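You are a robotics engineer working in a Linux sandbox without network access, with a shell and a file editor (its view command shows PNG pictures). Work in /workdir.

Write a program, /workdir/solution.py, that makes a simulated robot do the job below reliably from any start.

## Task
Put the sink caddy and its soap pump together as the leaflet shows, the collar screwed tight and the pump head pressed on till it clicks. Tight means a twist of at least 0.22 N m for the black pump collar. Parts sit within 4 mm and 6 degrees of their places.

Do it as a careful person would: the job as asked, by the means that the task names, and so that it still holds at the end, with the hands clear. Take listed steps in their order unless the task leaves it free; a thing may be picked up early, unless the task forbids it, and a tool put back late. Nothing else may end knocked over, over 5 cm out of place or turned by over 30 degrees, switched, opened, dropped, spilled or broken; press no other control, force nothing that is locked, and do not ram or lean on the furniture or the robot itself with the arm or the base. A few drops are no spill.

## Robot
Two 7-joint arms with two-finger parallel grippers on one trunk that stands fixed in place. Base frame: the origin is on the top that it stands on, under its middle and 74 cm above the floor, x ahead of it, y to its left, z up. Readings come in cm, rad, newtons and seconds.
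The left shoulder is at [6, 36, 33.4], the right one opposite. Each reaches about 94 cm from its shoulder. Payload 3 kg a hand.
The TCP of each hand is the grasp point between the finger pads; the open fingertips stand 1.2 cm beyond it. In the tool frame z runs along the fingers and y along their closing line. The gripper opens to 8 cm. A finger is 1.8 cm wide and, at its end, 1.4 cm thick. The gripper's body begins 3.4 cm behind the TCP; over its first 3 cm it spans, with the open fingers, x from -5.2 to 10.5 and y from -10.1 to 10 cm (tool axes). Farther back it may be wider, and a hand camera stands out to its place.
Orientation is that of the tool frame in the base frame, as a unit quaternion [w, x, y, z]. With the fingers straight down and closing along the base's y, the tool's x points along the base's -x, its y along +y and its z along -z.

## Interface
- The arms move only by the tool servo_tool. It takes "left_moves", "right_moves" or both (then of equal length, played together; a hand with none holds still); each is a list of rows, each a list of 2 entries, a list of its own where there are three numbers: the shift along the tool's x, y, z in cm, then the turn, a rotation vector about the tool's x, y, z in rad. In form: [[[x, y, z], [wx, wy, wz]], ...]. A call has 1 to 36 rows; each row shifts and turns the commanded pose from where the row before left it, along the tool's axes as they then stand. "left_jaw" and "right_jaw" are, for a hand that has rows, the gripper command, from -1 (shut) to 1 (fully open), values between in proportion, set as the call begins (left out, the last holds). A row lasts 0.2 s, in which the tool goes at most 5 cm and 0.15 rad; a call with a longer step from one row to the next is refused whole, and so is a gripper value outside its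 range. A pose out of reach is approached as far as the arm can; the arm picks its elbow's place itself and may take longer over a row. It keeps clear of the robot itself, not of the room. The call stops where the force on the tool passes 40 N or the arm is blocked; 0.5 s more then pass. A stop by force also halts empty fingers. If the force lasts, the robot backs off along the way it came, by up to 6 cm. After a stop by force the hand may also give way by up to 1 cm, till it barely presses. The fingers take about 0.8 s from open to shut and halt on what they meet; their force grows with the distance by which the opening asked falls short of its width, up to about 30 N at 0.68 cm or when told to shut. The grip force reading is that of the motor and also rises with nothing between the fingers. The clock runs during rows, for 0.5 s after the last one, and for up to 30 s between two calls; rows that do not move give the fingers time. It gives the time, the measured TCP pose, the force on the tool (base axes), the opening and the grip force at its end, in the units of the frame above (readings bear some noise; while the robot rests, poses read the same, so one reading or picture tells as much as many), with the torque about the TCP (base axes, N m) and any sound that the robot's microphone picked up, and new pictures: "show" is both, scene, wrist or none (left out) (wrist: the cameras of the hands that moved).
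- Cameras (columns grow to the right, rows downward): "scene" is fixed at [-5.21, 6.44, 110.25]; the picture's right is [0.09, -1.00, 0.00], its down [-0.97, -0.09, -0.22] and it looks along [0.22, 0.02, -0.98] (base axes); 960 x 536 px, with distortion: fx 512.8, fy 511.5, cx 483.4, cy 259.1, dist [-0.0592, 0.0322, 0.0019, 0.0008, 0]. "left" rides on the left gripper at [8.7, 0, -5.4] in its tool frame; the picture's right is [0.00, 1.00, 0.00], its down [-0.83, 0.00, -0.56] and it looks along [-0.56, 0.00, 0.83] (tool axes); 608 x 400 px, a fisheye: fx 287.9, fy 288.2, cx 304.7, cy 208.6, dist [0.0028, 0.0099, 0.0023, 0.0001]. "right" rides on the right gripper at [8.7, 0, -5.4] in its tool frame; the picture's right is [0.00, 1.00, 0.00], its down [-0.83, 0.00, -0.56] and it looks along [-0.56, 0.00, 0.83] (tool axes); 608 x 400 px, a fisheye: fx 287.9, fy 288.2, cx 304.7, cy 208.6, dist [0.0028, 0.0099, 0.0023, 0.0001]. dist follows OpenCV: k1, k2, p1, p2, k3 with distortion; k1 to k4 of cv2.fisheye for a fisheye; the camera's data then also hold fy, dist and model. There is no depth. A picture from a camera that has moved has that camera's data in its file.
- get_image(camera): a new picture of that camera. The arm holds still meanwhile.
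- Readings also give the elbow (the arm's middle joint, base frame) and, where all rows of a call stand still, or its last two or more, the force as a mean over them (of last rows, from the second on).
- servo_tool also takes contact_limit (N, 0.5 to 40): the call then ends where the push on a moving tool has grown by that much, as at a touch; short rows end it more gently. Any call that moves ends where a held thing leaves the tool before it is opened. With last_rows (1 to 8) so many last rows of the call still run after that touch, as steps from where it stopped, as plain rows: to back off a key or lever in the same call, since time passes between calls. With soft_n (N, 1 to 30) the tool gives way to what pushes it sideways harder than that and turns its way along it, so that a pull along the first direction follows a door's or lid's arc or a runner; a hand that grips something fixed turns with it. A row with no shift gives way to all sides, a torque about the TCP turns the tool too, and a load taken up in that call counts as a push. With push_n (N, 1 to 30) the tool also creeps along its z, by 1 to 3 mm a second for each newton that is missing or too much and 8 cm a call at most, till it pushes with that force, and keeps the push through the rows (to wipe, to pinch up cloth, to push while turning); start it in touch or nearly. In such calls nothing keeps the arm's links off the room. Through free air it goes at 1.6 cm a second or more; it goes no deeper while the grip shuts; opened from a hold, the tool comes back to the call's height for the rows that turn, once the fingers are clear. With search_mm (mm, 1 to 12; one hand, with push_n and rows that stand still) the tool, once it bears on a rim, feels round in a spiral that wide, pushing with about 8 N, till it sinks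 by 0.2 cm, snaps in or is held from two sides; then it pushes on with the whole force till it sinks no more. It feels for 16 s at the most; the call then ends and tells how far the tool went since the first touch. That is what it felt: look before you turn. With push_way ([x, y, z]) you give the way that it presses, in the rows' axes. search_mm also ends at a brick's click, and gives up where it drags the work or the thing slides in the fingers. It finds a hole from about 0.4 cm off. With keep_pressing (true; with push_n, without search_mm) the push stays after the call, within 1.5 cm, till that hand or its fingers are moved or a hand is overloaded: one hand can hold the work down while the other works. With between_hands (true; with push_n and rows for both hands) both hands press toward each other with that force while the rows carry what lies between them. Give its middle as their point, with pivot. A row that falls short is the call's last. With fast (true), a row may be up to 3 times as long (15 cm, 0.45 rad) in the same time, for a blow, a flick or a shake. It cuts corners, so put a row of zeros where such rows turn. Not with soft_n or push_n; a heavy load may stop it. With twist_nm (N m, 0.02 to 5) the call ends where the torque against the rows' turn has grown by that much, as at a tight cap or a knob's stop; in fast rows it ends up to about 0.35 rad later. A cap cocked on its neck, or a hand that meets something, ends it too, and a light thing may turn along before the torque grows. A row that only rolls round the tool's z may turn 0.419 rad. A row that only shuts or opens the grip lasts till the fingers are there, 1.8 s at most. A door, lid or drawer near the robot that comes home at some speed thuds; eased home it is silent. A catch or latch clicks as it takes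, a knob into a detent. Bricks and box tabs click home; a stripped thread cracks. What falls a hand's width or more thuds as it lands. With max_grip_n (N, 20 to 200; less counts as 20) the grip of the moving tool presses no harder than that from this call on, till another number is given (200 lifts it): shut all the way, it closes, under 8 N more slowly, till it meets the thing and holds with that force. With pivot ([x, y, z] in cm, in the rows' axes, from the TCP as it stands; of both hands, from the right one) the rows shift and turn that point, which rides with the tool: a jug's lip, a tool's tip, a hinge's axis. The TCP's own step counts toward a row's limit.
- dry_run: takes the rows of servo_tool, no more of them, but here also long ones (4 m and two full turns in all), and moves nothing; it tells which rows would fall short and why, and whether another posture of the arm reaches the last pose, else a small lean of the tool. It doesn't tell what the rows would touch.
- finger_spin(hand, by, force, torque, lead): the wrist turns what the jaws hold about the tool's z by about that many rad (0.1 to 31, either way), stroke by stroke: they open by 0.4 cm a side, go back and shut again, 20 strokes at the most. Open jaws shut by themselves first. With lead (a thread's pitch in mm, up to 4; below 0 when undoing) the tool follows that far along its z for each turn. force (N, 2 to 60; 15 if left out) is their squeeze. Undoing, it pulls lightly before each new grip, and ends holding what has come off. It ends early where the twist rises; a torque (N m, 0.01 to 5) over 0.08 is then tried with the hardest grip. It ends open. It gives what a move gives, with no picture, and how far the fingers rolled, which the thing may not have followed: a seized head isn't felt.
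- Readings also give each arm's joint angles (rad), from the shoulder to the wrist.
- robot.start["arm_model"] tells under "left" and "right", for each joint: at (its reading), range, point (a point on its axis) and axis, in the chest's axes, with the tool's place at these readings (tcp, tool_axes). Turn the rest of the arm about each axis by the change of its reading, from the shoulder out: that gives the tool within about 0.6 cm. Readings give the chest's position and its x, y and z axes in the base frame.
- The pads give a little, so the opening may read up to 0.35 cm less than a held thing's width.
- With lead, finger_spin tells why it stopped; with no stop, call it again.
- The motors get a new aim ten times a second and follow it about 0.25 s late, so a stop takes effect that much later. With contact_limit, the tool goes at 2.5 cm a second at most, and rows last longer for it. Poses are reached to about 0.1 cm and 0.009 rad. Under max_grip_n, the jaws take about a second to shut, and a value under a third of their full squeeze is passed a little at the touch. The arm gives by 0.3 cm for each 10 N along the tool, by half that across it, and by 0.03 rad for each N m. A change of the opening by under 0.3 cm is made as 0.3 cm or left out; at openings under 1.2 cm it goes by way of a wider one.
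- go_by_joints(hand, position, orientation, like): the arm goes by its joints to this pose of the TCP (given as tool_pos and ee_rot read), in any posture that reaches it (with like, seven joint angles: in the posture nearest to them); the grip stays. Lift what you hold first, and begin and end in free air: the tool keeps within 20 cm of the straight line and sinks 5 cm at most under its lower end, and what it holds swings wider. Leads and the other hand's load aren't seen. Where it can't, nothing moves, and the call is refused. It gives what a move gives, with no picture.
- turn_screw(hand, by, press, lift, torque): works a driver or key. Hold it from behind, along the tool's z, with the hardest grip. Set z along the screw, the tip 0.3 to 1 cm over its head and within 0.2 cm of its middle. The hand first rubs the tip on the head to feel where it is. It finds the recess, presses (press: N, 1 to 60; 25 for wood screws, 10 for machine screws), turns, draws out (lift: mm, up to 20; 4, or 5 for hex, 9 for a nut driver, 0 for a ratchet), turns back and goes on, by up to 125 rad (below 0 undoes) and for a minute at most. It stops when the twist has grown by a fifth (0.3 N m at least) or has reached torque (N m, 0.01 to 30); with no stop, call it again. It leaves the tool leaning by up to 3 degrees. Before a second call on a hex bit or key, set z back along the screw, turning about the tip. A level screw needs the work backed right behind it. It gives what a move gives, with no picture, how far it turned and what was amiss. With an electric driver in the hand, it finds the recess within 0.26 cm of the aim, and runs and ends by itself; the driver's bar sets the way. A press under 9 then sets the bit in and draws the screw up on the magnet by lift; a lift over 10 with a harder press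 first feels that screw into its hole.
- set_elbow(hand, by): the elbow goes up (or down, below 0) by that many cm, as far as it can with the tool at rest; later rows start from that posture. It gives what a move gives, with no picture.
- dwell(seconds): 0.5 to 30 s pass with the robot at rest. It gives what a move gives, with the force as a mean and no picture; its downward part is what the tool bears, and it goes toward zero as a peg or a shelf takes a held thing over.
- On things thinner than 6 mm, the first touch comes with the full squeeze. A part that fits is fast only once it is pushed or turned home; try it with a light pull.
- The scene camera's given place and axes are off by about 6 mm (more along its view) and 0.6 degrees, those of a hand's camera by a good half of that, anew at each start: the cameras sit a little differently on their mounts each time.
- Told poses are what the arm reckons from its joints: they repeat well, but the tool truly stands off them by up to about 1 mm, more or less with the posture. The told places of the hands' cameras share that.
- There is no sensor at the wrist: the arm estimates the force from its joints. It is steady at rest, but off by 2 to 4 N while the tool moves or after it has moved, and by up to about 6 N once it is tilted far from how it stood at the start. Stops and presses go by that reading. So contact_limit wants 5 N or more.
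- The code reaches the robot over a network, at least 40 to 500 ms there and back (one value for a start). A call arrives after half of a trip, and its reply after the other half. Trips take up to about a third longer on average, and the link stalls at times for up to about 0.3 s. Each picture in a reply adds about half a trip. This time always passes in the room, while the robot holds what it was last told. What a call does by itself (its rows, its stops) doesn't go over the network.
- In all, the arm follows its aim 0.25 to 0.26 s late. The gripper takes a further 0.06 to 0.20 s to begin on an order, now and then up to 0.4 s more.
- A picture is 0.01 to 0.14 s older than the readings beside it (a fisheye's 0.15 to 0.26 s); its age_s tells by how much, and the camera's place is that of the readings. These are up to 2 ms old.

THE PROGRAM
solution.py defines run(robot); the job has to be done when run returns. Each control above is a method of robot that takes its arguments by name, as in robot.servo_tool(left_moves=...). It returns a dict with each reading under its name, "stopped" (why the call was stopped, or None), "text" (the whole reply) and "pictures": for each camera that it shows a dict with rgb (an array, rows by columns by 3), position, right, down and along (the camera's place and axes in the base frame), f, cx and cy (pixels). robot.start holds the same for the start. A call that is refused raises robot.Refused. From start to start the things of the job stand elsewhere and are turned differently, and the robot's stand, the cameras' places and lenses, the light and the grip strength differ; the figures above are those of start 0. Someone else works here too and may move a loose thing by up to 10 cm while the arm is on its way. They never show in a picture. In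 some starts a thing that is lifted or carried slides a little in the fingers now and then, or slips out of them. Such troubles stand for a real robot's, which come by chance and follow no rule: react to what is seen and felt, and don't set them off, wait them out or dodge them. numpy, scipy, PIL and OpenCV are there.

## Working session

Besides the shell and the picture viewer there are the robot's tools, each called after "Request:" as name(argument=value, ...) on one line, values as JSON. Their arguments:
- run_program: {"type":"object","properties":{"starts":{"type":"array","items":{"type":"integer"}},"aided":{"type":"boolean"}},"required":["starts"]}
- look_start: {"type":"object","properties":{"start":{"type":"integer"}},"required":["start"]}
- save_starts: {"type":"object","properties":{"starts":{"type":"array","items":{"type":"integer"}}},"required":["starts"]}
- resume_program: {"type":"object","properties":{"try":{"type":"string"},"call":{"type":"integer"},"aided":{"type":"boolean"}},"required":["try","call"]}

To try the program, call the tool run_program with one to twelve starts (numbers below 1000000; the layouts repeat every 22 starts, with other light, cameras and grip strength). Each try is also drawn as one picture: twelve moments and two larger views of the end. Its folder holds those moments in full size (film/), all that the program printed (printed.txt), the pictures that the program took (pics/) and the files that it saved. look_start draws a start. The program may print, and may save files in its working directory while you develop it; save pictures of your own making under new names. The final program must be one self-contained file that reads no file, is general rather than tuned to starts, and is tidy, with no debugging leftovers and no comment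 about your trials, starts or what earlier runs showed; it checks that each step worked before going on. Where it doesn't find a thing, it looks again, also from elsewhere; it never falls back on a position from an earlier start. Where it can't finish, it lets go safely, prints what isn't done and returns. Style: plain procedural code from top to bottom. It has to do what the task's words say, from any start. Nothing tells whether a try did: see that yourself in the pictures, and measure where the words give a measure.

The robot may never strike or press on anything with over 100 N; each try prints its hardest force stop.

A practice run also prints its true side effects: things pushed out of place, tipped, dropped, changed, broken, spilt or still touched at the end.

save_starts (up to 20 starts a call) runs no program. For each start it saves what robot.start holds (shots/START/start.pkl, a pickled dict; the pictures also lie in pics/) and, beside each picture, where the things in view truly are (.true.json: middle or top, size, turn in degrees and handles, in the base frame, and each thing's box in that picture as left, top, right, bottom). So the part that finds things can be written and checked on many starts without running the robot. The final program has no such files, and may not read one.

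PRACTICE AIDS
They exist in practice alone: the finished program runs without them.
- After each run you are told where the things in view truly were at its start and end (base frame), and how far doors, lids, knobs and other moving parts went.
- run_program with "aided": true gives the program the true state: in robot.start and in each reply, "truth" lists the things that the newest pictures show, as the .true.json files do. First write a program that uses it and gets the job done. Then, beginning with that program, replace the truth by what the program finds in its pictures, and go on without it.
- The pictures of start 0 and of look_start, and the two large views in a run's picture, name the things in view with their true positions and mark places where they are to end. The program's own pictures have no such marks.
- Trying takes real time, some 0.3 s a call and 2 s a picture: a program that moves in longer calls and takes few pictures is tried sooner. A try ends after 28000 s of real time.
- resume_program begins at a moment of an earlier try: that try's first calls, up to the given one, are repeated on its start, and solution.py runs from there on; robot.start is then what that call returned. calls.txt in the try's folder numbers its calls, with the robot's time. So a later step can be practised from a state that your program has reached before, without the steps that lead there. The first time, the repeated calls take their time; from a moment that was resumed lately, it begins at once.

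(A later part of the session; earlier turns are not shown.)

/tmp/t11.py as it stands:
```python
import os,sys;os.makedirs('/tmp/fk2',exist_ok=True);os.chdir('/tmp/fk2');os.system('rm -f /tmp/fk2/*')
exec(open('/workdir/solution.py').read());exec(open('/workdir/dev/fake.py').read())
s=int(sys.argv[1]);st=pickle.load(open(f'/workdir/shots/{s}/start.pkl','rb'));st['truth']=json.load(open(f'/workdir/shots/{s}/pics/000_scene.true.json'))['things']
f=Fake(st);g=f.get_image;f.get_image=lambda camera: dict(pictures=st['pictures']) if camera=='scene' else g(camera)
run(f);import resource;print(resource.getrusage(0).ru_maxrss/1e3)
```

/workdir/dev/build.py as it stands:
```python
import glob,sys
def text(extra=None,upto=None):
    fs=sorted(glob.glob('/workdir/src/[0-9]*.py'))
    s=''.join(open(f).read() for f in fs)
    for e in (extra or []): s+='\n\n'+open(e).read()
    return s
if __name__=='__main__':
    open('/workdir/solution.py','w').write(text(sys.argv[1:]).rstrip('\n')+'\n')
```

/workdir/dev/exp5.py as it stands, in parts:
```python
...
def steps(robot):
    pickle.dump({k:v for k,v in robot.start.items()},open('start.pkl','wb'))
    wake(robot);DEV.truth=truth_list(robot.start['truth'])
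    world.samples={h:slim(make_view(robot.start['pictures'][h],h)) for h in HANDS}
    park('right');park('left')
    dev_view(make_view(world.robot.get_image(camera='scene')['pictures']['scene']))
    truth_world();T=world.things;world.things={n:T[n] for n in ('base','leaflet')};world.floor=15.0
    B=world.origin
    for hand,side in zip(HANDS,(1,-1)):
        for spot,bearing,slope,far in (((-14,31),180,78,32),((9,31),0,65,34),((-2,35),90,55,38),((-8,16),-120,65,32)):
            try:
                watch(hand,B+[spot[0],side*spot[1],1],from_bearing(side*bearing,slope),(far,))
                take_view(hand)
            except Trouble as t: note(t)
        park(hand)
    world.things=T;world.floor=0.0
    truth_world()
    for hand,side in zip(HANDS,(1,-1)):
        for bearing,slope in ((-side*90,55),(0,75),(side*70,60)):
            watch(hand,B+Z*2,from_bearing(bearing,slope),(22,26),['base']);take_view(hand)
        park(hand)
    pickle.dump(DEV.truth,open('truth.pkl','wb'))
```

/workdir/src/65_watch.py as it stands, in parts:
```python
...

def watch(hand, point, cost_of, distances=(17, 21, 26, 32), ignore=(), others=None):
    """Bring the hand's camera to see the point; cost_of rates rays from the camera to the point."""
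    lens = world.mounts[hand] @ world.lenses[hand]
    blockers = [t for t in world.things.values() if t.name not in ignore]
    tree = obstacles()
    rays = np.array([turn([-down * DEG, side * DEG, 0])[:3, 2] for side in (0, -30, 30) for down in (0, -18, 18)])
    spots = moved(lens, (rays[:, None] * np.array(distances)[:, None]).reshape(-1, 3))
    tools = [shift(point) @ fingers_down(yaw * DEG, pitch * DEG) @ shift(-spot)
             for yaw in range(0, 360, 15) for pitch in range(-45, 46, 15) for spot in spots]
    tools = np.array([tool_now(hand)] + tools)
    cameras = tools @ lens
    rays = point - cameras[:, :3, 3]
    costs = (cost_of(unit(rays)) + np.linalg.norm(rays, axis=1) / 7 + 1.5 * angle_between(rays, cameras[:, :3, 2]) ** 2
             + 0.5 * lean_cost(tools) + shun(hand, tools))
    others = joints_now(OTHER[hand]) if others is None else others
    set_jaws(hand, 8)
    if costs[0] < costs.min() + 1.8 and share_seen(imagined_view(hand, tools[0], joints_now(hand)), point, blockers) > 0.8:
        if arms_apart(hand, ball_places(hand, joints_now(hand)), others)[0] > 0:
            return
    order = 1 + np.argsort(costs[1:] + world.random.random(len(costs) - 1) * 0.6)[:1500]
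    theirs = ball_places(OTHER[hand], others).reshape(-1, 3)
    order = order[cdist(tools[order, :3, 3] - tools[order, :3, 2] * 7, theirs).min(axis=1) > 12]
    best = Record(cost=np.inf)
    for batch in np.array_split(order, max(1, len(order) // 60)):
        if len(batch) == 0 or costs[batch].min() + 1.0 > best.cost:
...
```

```bash
cd /workdir && python - <<'E'
p='src/65_watch.py';s=open(p).read()
s=s.replace("ignore=(), others=None):","ignore=(), others=None, content=1.8):").replace("costs.min() + 1.8 and","costs.min() + content and")
open(p,'w').write(s)
p='dev/exp5.py';s=open(p).read()
s=s.replace("(far,))","(far,),content=0)").replace("['base']);take_view","['base'],content=0);take_view")
open(p,'w').write(s)
E
python dev/build.py dev/harness.py dev/exp5.py;for s in 6 11; do time python /tmp/t11.py $s; cut -c1-200 /tmp/fk2/log.txt | head -8; done
```

```text
142.52
[3 t4 r2] watch left 5.15 [32.12 23.58 23.17] [ 0.11 -0.33  0.29  2.65  0.15  1.34  0.03]
[5 t5 r3] watch left 5.19 [38.86 26.8  25.79] [ 0.01 -0.39  0.23  2.63  0.15  1.15  0.13]
[7 t6 r3] watch left 6.09 [38.26 12.48 24.79] [ 0.57 -0.26 -0.03  2.57  0.27  0.97  0.9 ]
[9 t9 r4] watch left 5.42 [40.2  21.79 21.51] [ 0.4  -0.21  0.    2.59 -0.03  1.02 -0.1 ]
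[12 t13 r5] watch right 5.17 [ 32.59 -35.13  23.21] [ 0.03 -0.39 -0.    2.71  0.01  1.34  0.02]
[14 t14 r5] watch right 5.19 [ 38.9  -35.15  25.83] [ 0.02 -0.42 -0.    2.67  0.01  1.16  0.02]
[16 t15 r6] watch right 6.14 [ 38.25 -20.82  24.75] [ 0.38 -0.37 -0.02  2.67  0.23  1.02  0.74]
[18 t17 r7] watch right 5.44 [ 35.01 -35.68  19.2 ] [-0.12 -0.18 -0.18  2.7   0.5   1.28  0.45]
142.368
[3 t4 r3] watch left 5.32 [23.05 49.03 22.62] [-0.57 -0.35  0.07  2.74 -0.15  1.52 -0.18]
[5 t6 r3] watch left 5.39 [33.77 46.87 25.79] [-0.34 -0.54  0.02  2.76 -0.08  1.17 -0.29]
[7 t7 r4] watch left 6.35 [34.25 33.14 24.96] [ 0.05 -0.38 -0.04  2.65  0.13  1.37  0.22]
[9 t9 r5] watch left 5.37 [29.82 47.24 19.24] [-0.55 -0.15 -0.1   2.66  0.28  1.38  0.25]
[12 t13 r6] watch right 5.21 [ 27.02 -11.98  23.54] [ 0.77 -0.27 -0.05  2.6   0.22  1.29  0.35]
[14 t15 r7] watch right 5.3 [ 33.67 -15.21  26.09] [ 0.59 -0.4  -0.01  2.65  0.15  1.12  0.5 ]
[16 t16 r8] watch right 6.11 [33.05 -0.76 25.05] [ 0.87 -0.16 -0.03  2.48  0.32  0.91  1.15]
[18 t18 r9] watch right 5.16 [22.84 -3.37 24.2 ] [ 1.16 -0.33  0.02  2.65 -0.24  1.   -0.77]
real	0m15.368s
user	0m15.031s
sys	0m0.540s

real	0m19.912s
user	0m19.521s
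sys	0m0.588s
```

Request:
run_program(starts=[22,25,26,28,32,33,35,37,38,40,41,43], aided=true)

```text
start 22: the program ran to its end; ended at 53 s after 35 calls; force stops 0; side effects: none; picture: runs/015_start22/film.png
truly, at the start (base frame, cm): square soap bottle middle [35.6, 48.0, 6.3], turned 75.0 degrees; white pump barrel middle [46.7, 26.8, 6.7], turned -89.0 degrees; steel valve ball middle [49.2, 31.7, 1.5], turned 37.0 degrees; pump spring middle [26.1, 23.2, 1.9], turned -16.0 degrees; pump plunger middle [35.7, 35.2, 3.0], turned -1.0 degrees; square rail post middle [46.9, -18.1, 7.5], turned -2.0 degrees; square rail post middle [46.7, -24.5, 7.5], turned -2.0 degrees; steel cloth rail middle [35.5, -32.0, 2.7], turned -92.0 degrees; slatted drip grid middle [23.1, -17.6, 1.4], turned 96.0 degrees; scouring stone middle [9.2, -21.1, 1.3], turned -164.0 degrees; orange brush cup middle [40.2, -16.2, 2.9], turned -18.0 degrees; wooden palm brush middle [38.2, -25.3, 4.5], turned -92.0 degrees; black pump collar middle [22.9, 36.8, 1.9], turned -4.0 degrees; steel pump head middle [17.1, 43.4, 1.2], turned 161.0 degrees; caddy leaflet middle [63.8, 5.5, 13.3], turned -89.0 degrees; blue pump board middle [38.1, 33.9, 2.5], turned -89.0 degrees
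truly, at the end (base frame, cm): square soap bottle middle [35.6, 48.0, 6.3], turned 75.0 degrees; white pump barrel middle [46.7, 26.8, 6.7], turned -89.0 degrees; steel valve ball middle [49.2, 31.7, 1.5], turned 37.0 degrees; pump spring middle [26.1, 23.2, 1.9], turned -16.0 degrees; pump plunger middle [35.7, 35.2, 3.0], turned -1.0 degrees; square rail post middle [46.9, -18.1, 7.5], turned -2.0 degrees; square rail post middle [46.7, -24.5, 7.5], turned -2.0 degrees; steel cloth rail middle [35.5, -32.0, 2.7], turned -92.0 degrees; slatted drip grid middle [23.1, -17.6, 1.4], turned 96.0 degrees; scouring stone middle [9.2, -21.1, 1.3], turned -164.0 degrees; orange brush cup middle [40.2, -16.2, 2.9], turned -18.0 degrees; wooden palm brush middle [38.2, -25.3, 4.5], turned -92.0 degrees; black pump collar middle [22.9, 36.8, 1.9], turned -4.0 degrees; steel pump head middle [17.1, 43.4, 1.2], turned 161.0 degrees; blue pump board middle [38.1, 33.9, 2.5], turned -89.0 degrees; blue caddy board middle [37.2, -24.0, 1.4], turned -92.0 degrees

start 25: the program ran to its end; ended at 59 s after 35 calls; force stops 0; side effects: none; picture: runs/015_start25/film.png
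truly, at the start (base frame, cm): square soap bottle middle [43.1, 52.9, 6.6], turned -5.0 degrees; white pump barrel middle [40.3, 37.6, 6.7], turned -90.0 degrees; steel valve ball middle [34.7, 32.5, 0.7], turned 75.0 degrees; pump spring middle [29.2, 35.0, 1.9], turned -65.0 degrees; pump plunger middle [25.7, 32.3, 2.2], turned 52.0 degrees; square rail post middle [41.7, -9.1, 7.5], turned -5.0 degrees; square rail post middle [41.2, -15.4, 7.5], turned -5.0 degrees; steel cloth rail middle [29.5, -22.4, 2.7], turned -95.0 degrees; slatted drip grid middle [23.1, -27.8, 1.2], turned 8.0 degrees; scouring stone middle [15.9, -15.9, 1.8], turned 98.0 degrees; orange brush cup middle [33.3, -7.8, 2.9], turned -95.0 degrees; wooden palm brush middle [32.6, -15.7, 4.5], turned -95.0 degrees; black pump collar middle [13.1, 54.8, 1.4], turned -8.0 degrees; steel pump head middle [25.4, 51.9, 2.0], turned 155.0 degrees; caddy leaflet middle [58.6, 16.6, 13.3], turned -92.0 degrees; blue pump board middle [31.8, 44.8, 2.5], turned -90.0 degrees
truly, at the end (base frame, cm): square soap bottle middle [43.1, 52.9, 6.6], turned -5.0 degrees; white pump barrel middle [40.3, 37.6, 6.7], turned -90.0 degrees; steel valve ball middle [34.7, 32.5, 0.7], turned 75.0 degrees; pump spring middle [29.2, 35.0, 1.9], turned -65.0 degrees; pump plunger middle [25.7, 32.3, 2.2], turned 52.0 degrees; square rail post middle [41.7, -9.1, 7.5], turned -5.0 degrees; square rail post middle [41.2, -15.4, 7.5], turned -5.0 degrees; steel cloth rail middle [29.5, -22.4, 2.7], turned -95.0 degrees; slatted drip grid middle [23.1, -27.8, 1.2], turned 8.0 degrees; scouring stone middle [15.9, -15.9, 1.8], turned 98.0 degrees; orange brush cup middle [33.3, -7.8, 2.9], turned -95.0 degrees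; wooden palm brush middle [32.6, -15.7, 4.5], turned -95.0 degrees; steel pump head middle [25.4, 51.9, 2.0], turned 155.0 degrees; caddy leaflet middle [58.6, 16.6, 13.3], turned -92.0 degrees; blue pump board middle [31.8, 44.8, 2.5], turned -90.0 degrees

start 26: the program ran to its end; ended at 62 s after 36 calls; force stops 0; side effects: none; picture: runs/015_start26/film.png
truly, at the start (base frame, cm): square soap bottle middle [35.2, 54.2, 6.6], turned 127.0 degrees; white pump barrel middle [41.1, 37.9, 6.7], turned -89.0 degrees; steel valve ball middle [43.6, 56.3, 1.5], turned -132.0 degrees; pump spring middle [46.2, 39.4, 1.9], turned -52.0 degrees; pump plunger middle [35.6, 30.1, 0.6], turned -22.0 degrees; square rail post middle [41.8, -9.3, 7.5], turned 0.0 degrees; square rail post middle [41.9, -15.7, 7.5], turned 0.0 degrees; steel cloth rail middle [30.9, -23.7, 2.7], turned -90.0 degrees; slatted drip grid middle [19.1, -9.1, 1.5], turned 117.0 degrees; scouring stone middle [5.7, -15.6, 1.3], turned -115.0 degrees; orange brush cup middle [31.5, -5.8, 2.9], turned 10.0 degrees; wooden palm brush middle [45.2, -21.6, 4.5], turned -178.0 degrees; black pump collar middle [11.4, 55.6, 1.4], turned -173.0 degrees; steel pump head middle [12.6, 49.9, 1.2], turned 98.0 degrees; caddy leaflet middle [58.4, 13.0, 13.3], turned -89.0 degrees; blue pump board middle [32.5, 45.0, 2.5], turned -89.0 degrees
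truly, at the end (base frame, cm): square soap bottle middle [35.2, 54.2, 6.6], turned 127.0 degrees; white pump barrel middle [41.1, 37.9, 6.7], turned -89.0 degrees; steel valve ball middle [43.6, 56.3, 1.5], turned -132.0 degrees; pump spring middle [46.2, 39.4, 1.9], turned -52.0 degrees; pump plunger middle [35.6, 30.1, 0.6], turned -22.0 degrees; square rail post middle [41.8, -9.3, 7.5], turned 0.0 degrees; square rail post middle [41.9, -15.7, 7.5], turned 0.0 degrees; steel cloth rail middle [30.9, -23.7, 2.7], turned -90.0 degrees; slatted drip grid middle [19.1, -9.1, 1.5], turned 117.0 degrees; scouring stone middle [5.7, -15.6, 1.3], turned -115.0 degrees; orange brush cup middle [31.5, -5.8, 2.9], turned 10.0 degrees; wooden palm brush middle [45.2, -21.6, 4.5], turned -178.0 degrees; steel pump head middle [12.6, 49.9, 1.2], turned 98.0 degrees; blue pump board middle [32.5, 45.0, 2.5], turned -89.0 degrees; caddy leaflet middle [58.4, 13.0, 13.3], turned -89.0 degrees; blue caddy board middle [32.4, -15.6, 1.4], turned -90.0 degrees

start 28: the program ran to its end; ended at 52 s after 35 calls; force stops 0; side effects: none; picture: runs/015_start28/film.png
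truly, at the start (base frame, cm): square soap bottle middle [42.2, 24.2, 6.6], turned 77.0 degrees; white pump barrel middle [44.3, 15.9, 6.7], turned -92.0 degrees; steel valve ball middle [39.1, 30.7, 1.5], turned -126.0 degrees; pump spring middle [36.4, 12.6, 1.9], turned -74.0 degrees; pump plunger middle [49.9, 37.4, 2.2], turned 28.0 degrees; square rail post middle [47.8, -29.3, 7.5], turned -2.0 degrees; square rail post middle [47.6, -35.6, 7.5], turned -2.0 degrees; steel cloth rail middle [36.3, -43.2, 2.7], turned -92.0 degrees; slatted drip grid middle [21.0, -29.5, 0.7], turned 95.0 degrees; scouring stone middle [28.8, -36.9, 2.1], turned -2.0 degrees; orange brush cup middle [32.5, -26.6, 2.9], turned 142.0 degrees; wooden palm brush middle [39.1, -36.4, 4.5], turned -92.0 degrees; black pump collar middle [25.9, 36.0, 2.0], turned -3.0 degrees; steel pump head middle [15.9, 23.7, 1.2], turned -50.0 degrees; caddy leaflet middle [64.1, -8.3, 13.3], turned -89.0 degrees; blue caddy board middle [38.1, -35.2, 1.4], turned -92.0 degrees
truly, at the end (base frame, cm): square soap bottle middle [42.2, 24.2, 6.6], turned 77.0 degrees; white pump barrel middle [44.3, 15.9, 6.7], turned -92.0 degrees; steel valve ball middle [39.1, 30.7, 1.5], turned -126.0 degrees; pump spring middle [36.4, 12.6, 1.9], turned -74.0 degrees; pump plunger middle [49.9, 37.4, 2.2], turned 28.0 degrees; square rail post middle [47.8, -29.3, 7.5], turned -2.0 degrees; square rail post middle [47.6, -35.6, 7.5], turned -2.0 degrees; steel cloth rail middle [36.3, -43.2, 2.7], turned -92.0 degrees; slatted drip grid middle [21.0, -29.5, 0.7], turned 95.0 degrees; scouring stone middle [28.8, -36.9, 2.1], turned -2.0 degrees; orange brush cup middle [32.5, -26.6, 2.9], turned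 142.0 degrees; wooden palm brush middle [39.1, -36.4, 4.5], turned -92.0 degrees; black pump collar middle [25.9, 36.0, 2.0], turned -3.0 degrees; steel pump head middle [15.9, 23.7, 1.2], turned -50.0 degrees; blue caddy board middle [38.1, -35.2, 1.4], turned -92.0 degrees; blue pump board middle [36.0, 23.3, 2.5], turned -92.0 degrees

start 32: the program ran to its end; ended at 70 s after 35 calls; force stops 0; side effects: none; picture: runs/015_start32/film.png
truly, at the start (base frame, cm): square soap bottle middle [38.4, 50.6, 6.6], turned 98.0 degrees; white pump barrel middle [45.3, 32.6, 6.7], turned -90.0 degrees; steel valve ball middle [36.6, 43.0, 1.5], turned -118.0 degrees; pump spring middle [35.3, 33.4, 1.9], turned 19.0 degrees; pump plunger middle [42.5, 40.3, 3.0], turned 1.0 degrees; square rail post middle [45.6, -12.7, 7.5], turned -5.0 degrees; square rail post middle [45.1, -19.1, 7.5], turned -5.0 degrees; steel cloth rail middle [33.5, -26.0, 2.7], turned -95.0 degrees; slatted drip grid middle [28.4, -12.5, 1.5], turned -171.0 degrees; scouring stone middle [19.5, -24.0, 1.7], turned -92.0 degrees; orange brush cup middle [38.6, -11.3, 2.9], turned -73.0 degrees; wooden palm brush middle [36.5, -19.4, 4.5], turned -95.0 degrees; black pump collar middle [21.9, 54.9, 1.4], turned 17.0 degrees; steel pump head middle [18.1, 36.1, 1.2], turned 101.0 degrees; caddy leaflet middle [64.5, 15.1, 13.3], turned -89.0 degrees; blue pump board middle [36.8, 39.8, 2.5], turned -90.0 degrees
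truly, at the end (base frame, cm): square soap bottle middle [38.4, 50.6, 6.6], turned 98.0 degrees; white pump barrel middle [45.3, 32.6, 6.7], turned -90.0 degrees; steel valve ball middle [36.6, 43.0, 1.5], turned -118.0 degrees; pump spring middle [35.3, 33.4, 1.9], turned 19.0 degrees; pump plunger middle [42.5, 40.3, 3.0], turned 1.0 degrees; square rail post middle [45.6, -12.7, 7.5], turned -5.0 degrees; square rail post middle [45.1, -19.1, 7.5], turned -5.0 degrees; steel cloth rail middle [33.5, -26.0, 2.7], turned -95.0 degrees; slatted drip grid middle [28.4, -12.5, 1.5], turned -171.0 degrees; scouring stone middle [19.5, -24.0, 1.7], turned -92.0 degrees; orange brush cup middle [38.6, -11.3, 2.9], turned -73.0 degrees; wooden palm brush middle [36.5, -19.4, 4.5], turned -95.0 degrees; black pump collar middle [21.9, 54.9, 1.4], turned 17.0 degrees; steel pump head middle [18.1, 36.1, 1.2], turned 101.0 degrees; blue pump board middle [36.8, 39.8, 2.5], turned -90.0 degrees; caddy leaflet middle [64.5, 15.1, 13.3], turned -89.0 degrees

start 33: the program ran to its end; ended at 67 s after 35 calls; force stops 0; side effects: none; picture: runs/015_start33/film.png
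truly, at the start (base frame, cm): square soap bottle middle [43.9, 47.6, 6.6], turned -9.0 degrees; white pump barrel middle [40.3, 37.6, 6.7], turned -90.0 degrees; steel valve ball middle [28.5, 36.3, 1.5], turned -61.0 degrees; pump spring middle [38.2, 49.4, 1.9], turned -51.0 degrees; pump plunger middle [44.4, 38.8, 3.0], turned -1.0 degrees; square rail post middle [42.1, -7.5, 7.5], turned 1.0 degrees; square rail post middle [42.2, -13.9, 7.5], turned 1.0 degrees; steel cloth rail middle [31.3, -21.9, 2.7], turned -89.0 degrees; slatted drip grid middle [7.5, -18.2, 0.7], turned 87.0 degrees; scouring stone middle [19.1, -8.9, 2.1], turned 135.0 degrees; orange brush cup middle [30.4, -6.0, 2.9], turned 129.0 degrees; wooden palm brush middle [32.0, -15.1, 4.5], turned 120.0 degrees; black pump collar middle [22.4, 59.4, 1.4], turned 66.0 degrees; steel pump head middle [19.3, 41.7, 2.0], turned 154.0 degrees; caddy leaflet middle [58.3, 20.8, 13.3], turned -89.0 degrees; blue pump board middle [31.8, 44.8, 2.5], turned -90.0 degrees
truly, at the end (base frame, cm): square soap bottle middle [43.9, 47.6, 6.6], turned -9.0 degrees; white pump barrel middle [40.3, 37.6, 6.7], turned -90.0 degrees; steel valve ball middle [28.5, 36.3, 1.5], turned -61.0 degrees; pump spring middle [38.2, 49.4, 1.9], turned -51.0 degrees; pump plunger middle [44.4, 38.8, 3.0], turned -1.0 degrees; square rail post middle [42.1, -7.5, 7.5], turned 1.0 degrees; square rail post middle [42.2, -13.9, 7.5], turned 1.0 degrees; steel cloth rail middle [31.3, -21.9, 2.7], turned -89.0 degrees; slatted drip grid middle [7.5, -18.2, 0.7], turned 87.0 degrees; scouring stone middle [19.1, -8.9, 2.1], turned 135.0 degrees; orange brush cup middle [30.4, -6.0, 2.9], turned 129.0 degrees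; wooden palm brush middle [32.0, -15.1, 4.5], turned 120.0 degrees; black pump collar middle [22.4, 59.4, 1.4], turned 66.0 degrees; steel pump head middle [19.3, 41.7, 2.0], turned 154.0 degrees; caddy leaflet middle [58.3, 20.8, 13.3], turned -89.0 degrees; blue pump board middle [31.8, 44.8, 2.5], turned -90.0 degrees

start 35: the program ran to its end; ended at 56 s after 35 calls; force stops 0; side effects: none; picture: runs/015_start35/film.png
truly, at the start (base frame, cm): square soap bottle middle [41.5, 28.7, 6.6], turned 52.0 degrees; white pump barrel middle [45.3, 17.6, 6.7], turned -90.0 degrees; steel valve ball middle [49.3, 27.1, 1.5], turned 38.0 degrees; pump spring middle [26.6, 14.1, 1.9], turned 113.0 degrees; pump plunger middle [54.1, 23.1, 0.6], turned -90.0 degrees; square rail post middle [46.3, -27.0, 7.5], turned 0.0 degrees; square rail post middle [46.3, -33.4, 7.5], turned 0.0 degrees; steel cloth rail middle [35.2, -41.3, 2.7], turned -90.0 degrees; slatted drip grid middle [29.8, -49.2, 1.1], turned 145.0 degrees; scouring stone middle [25.6, -35.6, 2.1], turned -98.0 degrees; orange brush cup middle [45.6, -20.2, 2.6], turned 72.0 degrees; wooden palm brush middle [40.4, -31.5, 4.5], turned 55.0 degrees; black pump collar middle [26.3, 37.6, 1.9], turned -173.0 degrees; steel pump head middle [18.6, 24.0, 1.2], turned 133.0 degrees; blue pump board middle [36.8, 24.8, 2.5], turned -90.0 degrees; caddy leaflet middle [61.8, -4.2, 13.3], turned -90.0 degrees
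truly, at the end (base frame, cm): square soap bottle middle [41.5, 28.7, 6.6], turned 52.0 degrees; white pump barrel middle [45.3, 17.6, 6.7], turned -90.0 degrees; steel valve ball middle [49.3, 27.1, 1.5], turned 38.0 degrees; pump spring middle [26.6, 14.1, 1.9], turned 113.0 degrees; pump plunger middle [54.1, 23.1, 0.6], turned -90.0 degrees; square rail post middle [46.3, -27.0, 7.5], turned 0.0 degrees; square rail post middle [46.3, -33.4, 7.5], turned 0.0 degrees; steel cloth rail middle [35.2, -41.3, 2.7], turned -90.0 degrees; slatted drip grid middle [29.8, -49.2, 1.1], turned 145.0 degrees; scouring stone middle [25.6, -35.6, 2.1], turned -98.0 degrees; orange brush cup middle [45.6, -20.2, 2.6], turned 72.0 degrees; wooden palm brush middle [40.4, -31.5, 4.5], turned 55.0 degrees; black pump collar middle [26.3, 37.6, 1.9], turned -173.0 degrees; steel pump head middle [18.6, 24.0, 1.2], turned 133.0 degrees; blue caddy board middle [36.8, -33.2, 1.4], turned -90.0 degrees; blue pump board middle [36.8, 24.8, 2.5], turned -90.0 degrees

start 37: the program ran to its end; ended at 54 s after 35 calls; force stops 0; side effects: none; picture: runs/015_start37/film.png
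truly, at the start (base frame, cm): square soap bottle middle [43.1, 49.8, 6.6], turned -112.0 degrees; white pump barrel middle [45.2, 31.9, 6.7], turned -89.0 degrees; steel valve ball middle [51.5, 31.5, 0.7], turned -76.0 degrees; pump spring middle [36.4, 35.5, 1.9], turned 27.0 degrees; pump plunger middle [40.8, 36.1, 3.0], turned 84.0 degrees; square rail post middle [47.2, -12.2, 7.5], turned 2.0 degrees; square rail post middle [47.4, -18.6, 7.5], turned 2.0 degrees; steel cloth rail middle [36.7, -26.9, 2.7], turned -88.0 degrees; slatted drip grid middle [21.2, -12.2, 1.2], turned -54.0 degrees; scouring stone middle [15.2, -25.3, 1.3], turned 4.0 degrees; orange brush cup middle [31.3, -10.9, 2.9], turned 147.0 degrees; wooden palm brush middle [47.7, -7.3, 4.5], turned 104.0 degrees; black pump collar middle [22.4, 51.7, 1.8], turned 41.0 degrees; steel pump head middle [25.4, 44.5, 2.0], turned 52.0 degrees; caddy leaflet middle [64.7, 10.1, 13.3], turned -90.0 degrees; blue pump board middle [36.6, 39.0, 2.5], turned -89.0 degrees
truly, at the end (base frame, cm): square soap bottle middle [43.1, 49.8, 6.6], turned -112.0 degrees; white pump barrel middle [45.2, 31.9, 6.7], turned -89.0 degrees; steel valve ball middle [51.5, 31.5, 0.7], turned -76.0 degrees; pump spring middle [36.4, 35.5, 1.9], turned 27.0 degrees; pump plunger middle [40.8, 36.1, 3.0], turned 84.0 degrees; square rail post middle [47.2, -12.2, 7.5], turned 2.0 degrees; square rail post middle [47.4, -18.6, 7.5], turned 2.0 degrees; steel cloth rail middle [36.7, -26.9, 2.7], turned -88.0 degrees; slatted drip grid middle [21.2, -12.2, 1.2], turned -54.0 degrees; scouring stone middle [15.2, -25.3, 1.3], turned 4.0 degrees; orange brush cup middle [31.3, -10.9, 2.9], turned 147.0 degrees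; wooden palm brush middle [47.7, -7.3, 4.5], turned 104.0 degrees; black pump collar middle [22.4, 51.7, 1.8], turned 41.0 degrees; steel pump head middle [25.4, 44.5, 2.0], turned 52.0 degrees; blue pump board middle [36.6, 39.0, 2.5], turned -89.0 degrees; blue caddy board middle [37.9, -18.7, 1.4], turned -88.0 degrees

start 38: the program ran to its end; ended at 61 s after 35 calls; force stops 0; side effects: none; picture: runs/015_start38/film.png
truly, at the start (base frame, cm): square soap bottle middle [59.5, 29.3, 2.8], turned -6.0 degrees; white pump barrel middle [45.3, 22.6, 6.7], turned -90.0 degrees; steel valve ball middle [45.9, 29.2, 1.5], turned -28.0 degrees; pump spring middle [47.3, 17.0, 1.1], turned -166.0 degrees; pump plunger middle [45.2, 44.5, 0.6], turned 20.0 degrees; square rail post middle [46.3, -22.0, 7.5], turned 0.0 degrees; square rail post middle [46.3, -28.4, 7.5], turned 0.0 degrees; steel cloth rail middle [35.2, -36.3, 2.7], turned -90.0 degrees; slatted drip grid middle [28.8, -24.1, 1.5], turned 127.0 degrees; scouring stone middle [17.5, -20.5, 1.3], turned -141.0 degrees; orange brush cup middle [37.8, -21.4, 2.9], turned -90.0 degrees; wooden palm brush middle [41.1, -31.1, 4.5], turned -172.0 degrees; black pump collar middle [32.0, 40.8, 2.2], turned 134.0 degrees; steel pump head middle [19.7, 28.4, 1.2], turned -55.0 degrees; blue pump board middle [36.8, 29.8, 2.5], turned -90.0 degrees; caddy leaflet middle [63.1, 2.8, 13.3], turned -91.0 degrees
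truly, at the end (base frame, cm): square soap bottle middle [59.5, 29.3, 2.8], turned -6.0 degrees; white pump barrel middle [45.3, 22.6, 6.7], turned -90.0 degrees; steel valve ball middle [45.9, 29.2, 1.5], turned -28.0 degrees; pump spring middle [47.3, 17.0, 1.1], turned -166.0 degrees; pump plunger middle [45.2, 44.5, 0.6], turned 20.0 degrees; square rail post middle [46.3, -22.0, 7.5], turned 0.0 degrees; square rail post middle [46.3, -28.4, 7.5], turned 0.0 degrees; steel cloth rail middle [35.2, -36.3, 2.7], turned -90.0 degrees; slatted drip grid middle [28.8, -24.1, 1.5], turned 127.0 degrees; scouring stone middle [17.5, -20.5, 1.3], turned -141.0 degrees; orange brush cup middle [37.8, -21.4, 2.9], turned -90.0 degrees; wooden palm brush middle [41.1, -31.1, 4.5], turned -172.0 degrees; black pump collar middle [32.0, 40.8, 2.2], turned 134.0 degrees; steel pump head middle [19.7, 28.4, 1.2], turned -55.0 degrees; blue pump board middle [36.8, 29.8, 2.5], turned -90.0 degrees; blue caddy board middle [36.8, -28.2, 1.4], turned -90.0 degrees

start 40: the program ran to its end; ended at 51 s after 35 calls; force stops 0; side effects: none; picture: runs/015_start40/film.png
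truly, at the start (base frame, cm): square soap bottle middle [47.4, 29.3, 6.6], turned -152.0 degrees; white pump barrel middle [45.0, 21.6, 6.7], turned -93.0 degrees; steel valve ball middle [39.8, 34.2, 1.5], turned -151.0 degrees; pump spring middle [40.5, 21.3, 1.9], turned -77.0 degrees; pump plunger middle [34.7, 44.2, 0.6], turned 20.0 degrees; square rail post middle [46.3, -22.0, 7.5], turned 0.0 degrees; square rail post middle [46.3, -28.4, 7.5], turned 0.0 degrees; steel cloth rail middle [35.2, -36.3, 2.7], turned -90.0 degrees; slatted drip grid middle [27.6, -22.0, 1.5], turned 0.0 degrees; scouring stone middle [12.5, -20.6, 1.3], turned -137.0 degrees; orange brush cup middle [37.8, -21.4, 2.9], turned -90.0 degrees; wooden palm brush middle [32.6, -29.4, 4.5], turned -14.0 degrees; black pump collar middle [31.1, 27.4, 2.2], turned -69.0 degrees; steel pump head middle [26.4, 43.8, 1.0], turned 140.0 degrees; caddy leaflet middle [63.9, 0.6, 13.3], turned -93.0 degrees; blue pump board middle [36.9, 29.2, 2.5], turned -93.0 degrees
truly, at the end (base frame, cm): square soap bottle middle [47.4, 29.3, 6.6], turned -152.0 degrees; white pump barrel middle [45.0, 21.6, 6.7], turned -93.0 degrees; steel valve ball middle [39.8, 34.2, 1.5], turned -151.0 degrees; pump spring middle [40.5, 21.3, 1.9], turned -77.0 degrees; pump plunger middle [34.7, 44.2, 0.6], turned 20.0 degrees; square rail post middle [46.3, -22.0, 7.5], turned 0.0 degrees; square rail post middle [46.3, -28.4, 7.5], turned 0.0 degrees; steel cloth rail middle [35.2, -36.3, 2.7], turned -90.0 degrees; slatted drip grid middle [27.6, -22.0, 1.5], turned 0.0 degrees; scouring stone middle [12.5, -20.6, 1.3], turned -137.0 degrees; orange brush cup middle [37.8, -21.4, 2.9], turned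 -90.0 degrees; wooden palm brush middle [32.6, -29.4, 4.5], turned -14.0 degrees; black pump collar middle [31.1, 27.4, 2.2], turned -69.0 degrees; steel pump head middle [26.4, 43.8, 1.0], turned 140.0 degrees; blue pump board middle [36.9, 29.2, 2.5], turned -93.0 degrees; blue caddy board middle [36.8, -28.2, 1.4], turned -90.0 degrees

start 41: the program ran to its end; ended at 58 s after 35 calls; force stops 0; side effects: none; picture: runs/015_start41/film.png
truly, at the start (base frame, cm): square soap bottle middle [39.0, 47.0, 6.6], turned 139.0 degrees; white pump barrel middle [45.3, 32.6, 6.7], turned -90.0 degrees; steel valve ball middle [42.1, 27.6, 0.7], turned 89.0 degrees; pump spring middle [21.7, 28.8, 0.7], turned 88.0 degrees; pump plunger middle [44.5, 38.0, 3.0], turned -50.0 degrees; square rail post middle [47.8, -12.5, 7.5], turned -1.0 degrees; square rail post middle [47.7, -18.9, 7.5], turned -1.0 degrees; steel cloth rail middle [36.5, -26.6, 2.7], turned -91.0 degrees; slatted drip grid middle [29.1, -12.2, 1.5], turned -1.0 degrees; scouring stone middle [15.0, -15.3, 1.3], turned 86.0 degrees; orange brush cup middle [42.1, -17.4, 2.9], turned -78.0 degrees; wooden palm brush middle [34.1, -20.6, 4.5], turned -163.0 degrees; black pump collar middle [30.9, 44.8, 2.2], turned -23.0 degrees; steel pump head middle [19.3, 48.9, 1.2], turned 84.0 degrees; caddy leaflet middle [64.9, 18.9, 13.3], turned -90.0 degrees; blue pump board middle [36.8, 39.8, 2.5], turned -90.0 degrees
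truly, at the end (base frame, cm): square soap bottle middle [39.0, 47.0, 6.6], turned 139.0 degrees; white pump barrel middle [45.3, 32.6, 6.7], turned -90.0 degrees; steel valve ball middle [42.1, 27.6, 0.7], turned 89.0 degrees; pump spring middle [21.7, 28.8, 0.7], turned 88.0 degrees; pump plunger middle [44.5, 38.0, 3.0], turned -50.0 degrees; square rail post middle [47.8, -12.5, 7.5], turned -1.0 degrees; square rail post middle [47.7, -18.9, 7.5], turned -1.0 degrees; steel cloth rail middle [36.5, -26.6, 2.7], turned -91.0 degrees; slatted drip grid middle [29.1, -12.2, 1.5], turned -1.0 degrees; scouring stone middle [15.0, -15.3, 1.3], turned 86.0 degrees; orange brush cup middle [42.1, -17.4, 2.9], turned -78.0 degrees; wooden palm brush middle [34.1, -20.6, 4.5], turned -163.0 degrees; black pump collar middle [30.9, 44.8, 2.2], turned -23.0 degrees; steel pump head middle [19.3, 48.9, 1.2], turned 84.0 degrees; blue pump board middle [36.8, 39.8, 2.5], turned -90.0 degrees; caddy leaflet middle [64.9, 18.9, 13.3], turned -90.0 degrees

start 43: the program ran to its end; ended at 55 s after 35 calls; force stops 0; side effects: none; picture: runs/015_start43/film.png
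truly, at the start (base frame, cm): square soap bottle middle [35.2, 53.5, 6.3], turned 48.0 degrees; white pump barrel middle [45.3, 32.6, 6.7], turned -90.0 degrees; steel valve ball middle [45.1, 37.8, 1.5], turned -65.0 degrees; pump spring middle [37.4, 44.0, 1.9], turned 34.0 degrees; pump plunger middle [39.3, 27.3, 2.2], turned 5.0 degrees; square rail post middle [46.3, -12.0, 7.5], turned 0.0 degrees; square rail post middle [46.3, -18.4, 7.5], turned 0.0 degrees; steel cloth rail middle [35.3, -26.3, 2.7], turned -90.0 degrees; slatted drip grid middle [24.5, -10.1, 1.5], turned 137.0 degrees; scouring stone middle [27.6, -20.2, 2.1], turned 0.0 degrees; orange brush cup middle [34.6, -7.9, 2.9], turned 77.0 degrees; wooden palm brush middle [57.0, -26.2, 2.3], turned 100.0 degrees; black pump collar middle [25.6, 34.3, 2.2], turned -29.0 degrees; steel pump head middle [14.7, 50.1, 1.2], turned -65.0 degrees; caddy leaflet middle [62.8, 14.4, 13.3], turned -92.0 degrees; blue pump board middle [36.8, 39.8, 2.5], turned -90.0 degrees
truly, at the end (base frame, cm): square soap bottle middle [35.2, 53.5, 6.3], turned 48.0 degrees; white pump barrel middle [45.3, 32.6, 6.7], turned -90.0 degrees; steel valve ball middle [45.1, 37.8, 1.5], turned -65.0 degrees; pump spring middle [37.4, 44.0, 1.9], turned 34.0 degrees; pump plunger middle [39.3, 27.3, 2.2], turned 5.0 degrees; square rail post middle [46.3, -12.0, 7.5], turned 0.0 degrees; square rail post middle [46.3, -18.4, 7.5], turned 0.0 degrees; steel cloth rail middle [35.3, -26.3, 2.7], turned -90.0 degrees; slatted drip grid middle [24.5, -10.1, 1.5], turned 137.0 degrees; scouring stone middle [27.6, -20.2, 2.1], turned 0.0 degrees; orange brush cup middle [34.6, -7.9, 2.9], turned 77.0 degrees;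 wooden palm brush middle [57.0, -26.2, 2.3], turned 100.0 degrees; black pump collar middle [25.6, 34.3, 2.2], turned -29.0 degrees; steel pump head middle [14.7, 50.1, 1.2], turned -65.0 degrees; blue pump board middle [36.8, 39.8, 2.5], turned -90.0 degrees; caddy leaflet middle [62.8, 14.4, 13.3], turned -92.0 degrees
```

```bash
cd /workdir; ls; wc -l src/* dev/*; ls runs
```

```text
dev
pics
resume.txt
runs
shots
solution.py
src
start0
    74 src/10_geometry.py
    82 src/20_shapes.py
    91 src/22_models.py
    72 src/30_camera.py
   160 src/35_fit.py
   202 src/50_arm.py
   188 src/60_motion.py
    71 src/65_watch.py
   133 src/70_plan.py
   111 src/80_handle.py
    49 dev/base.py
     8 dev/build.py
    55 dev/collect.py
    51 dev/data.py
    43 dev/exp1.py
    50 dev/exp2.py
    14 dev/exp3.py
   168 dev/exp4.py
    26 dev/exp5.py
    22 dev/fake.py
    92 dev/harness.py
     5 dev/lib.py
    75 dev/measure.py
    22 dev/parts.py
    15 dev/sheet.py
    15 dev/wv.py
  1894 total
002_start1
004_start0
005_start15
006_start13
007_start13
007_start16
007_start7
008_start0
008_start2
008_start3
009_start11
009_start7
010_start11
011_start11
011_start7
012_start7
013_start11
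013_start7
013_start8
014_start7
015_start22
015_start25
015_start26
015_start28
015_start32
015_start33
015_start35
015_start37
015_start38
015_start40
015_start41
015_start43
```

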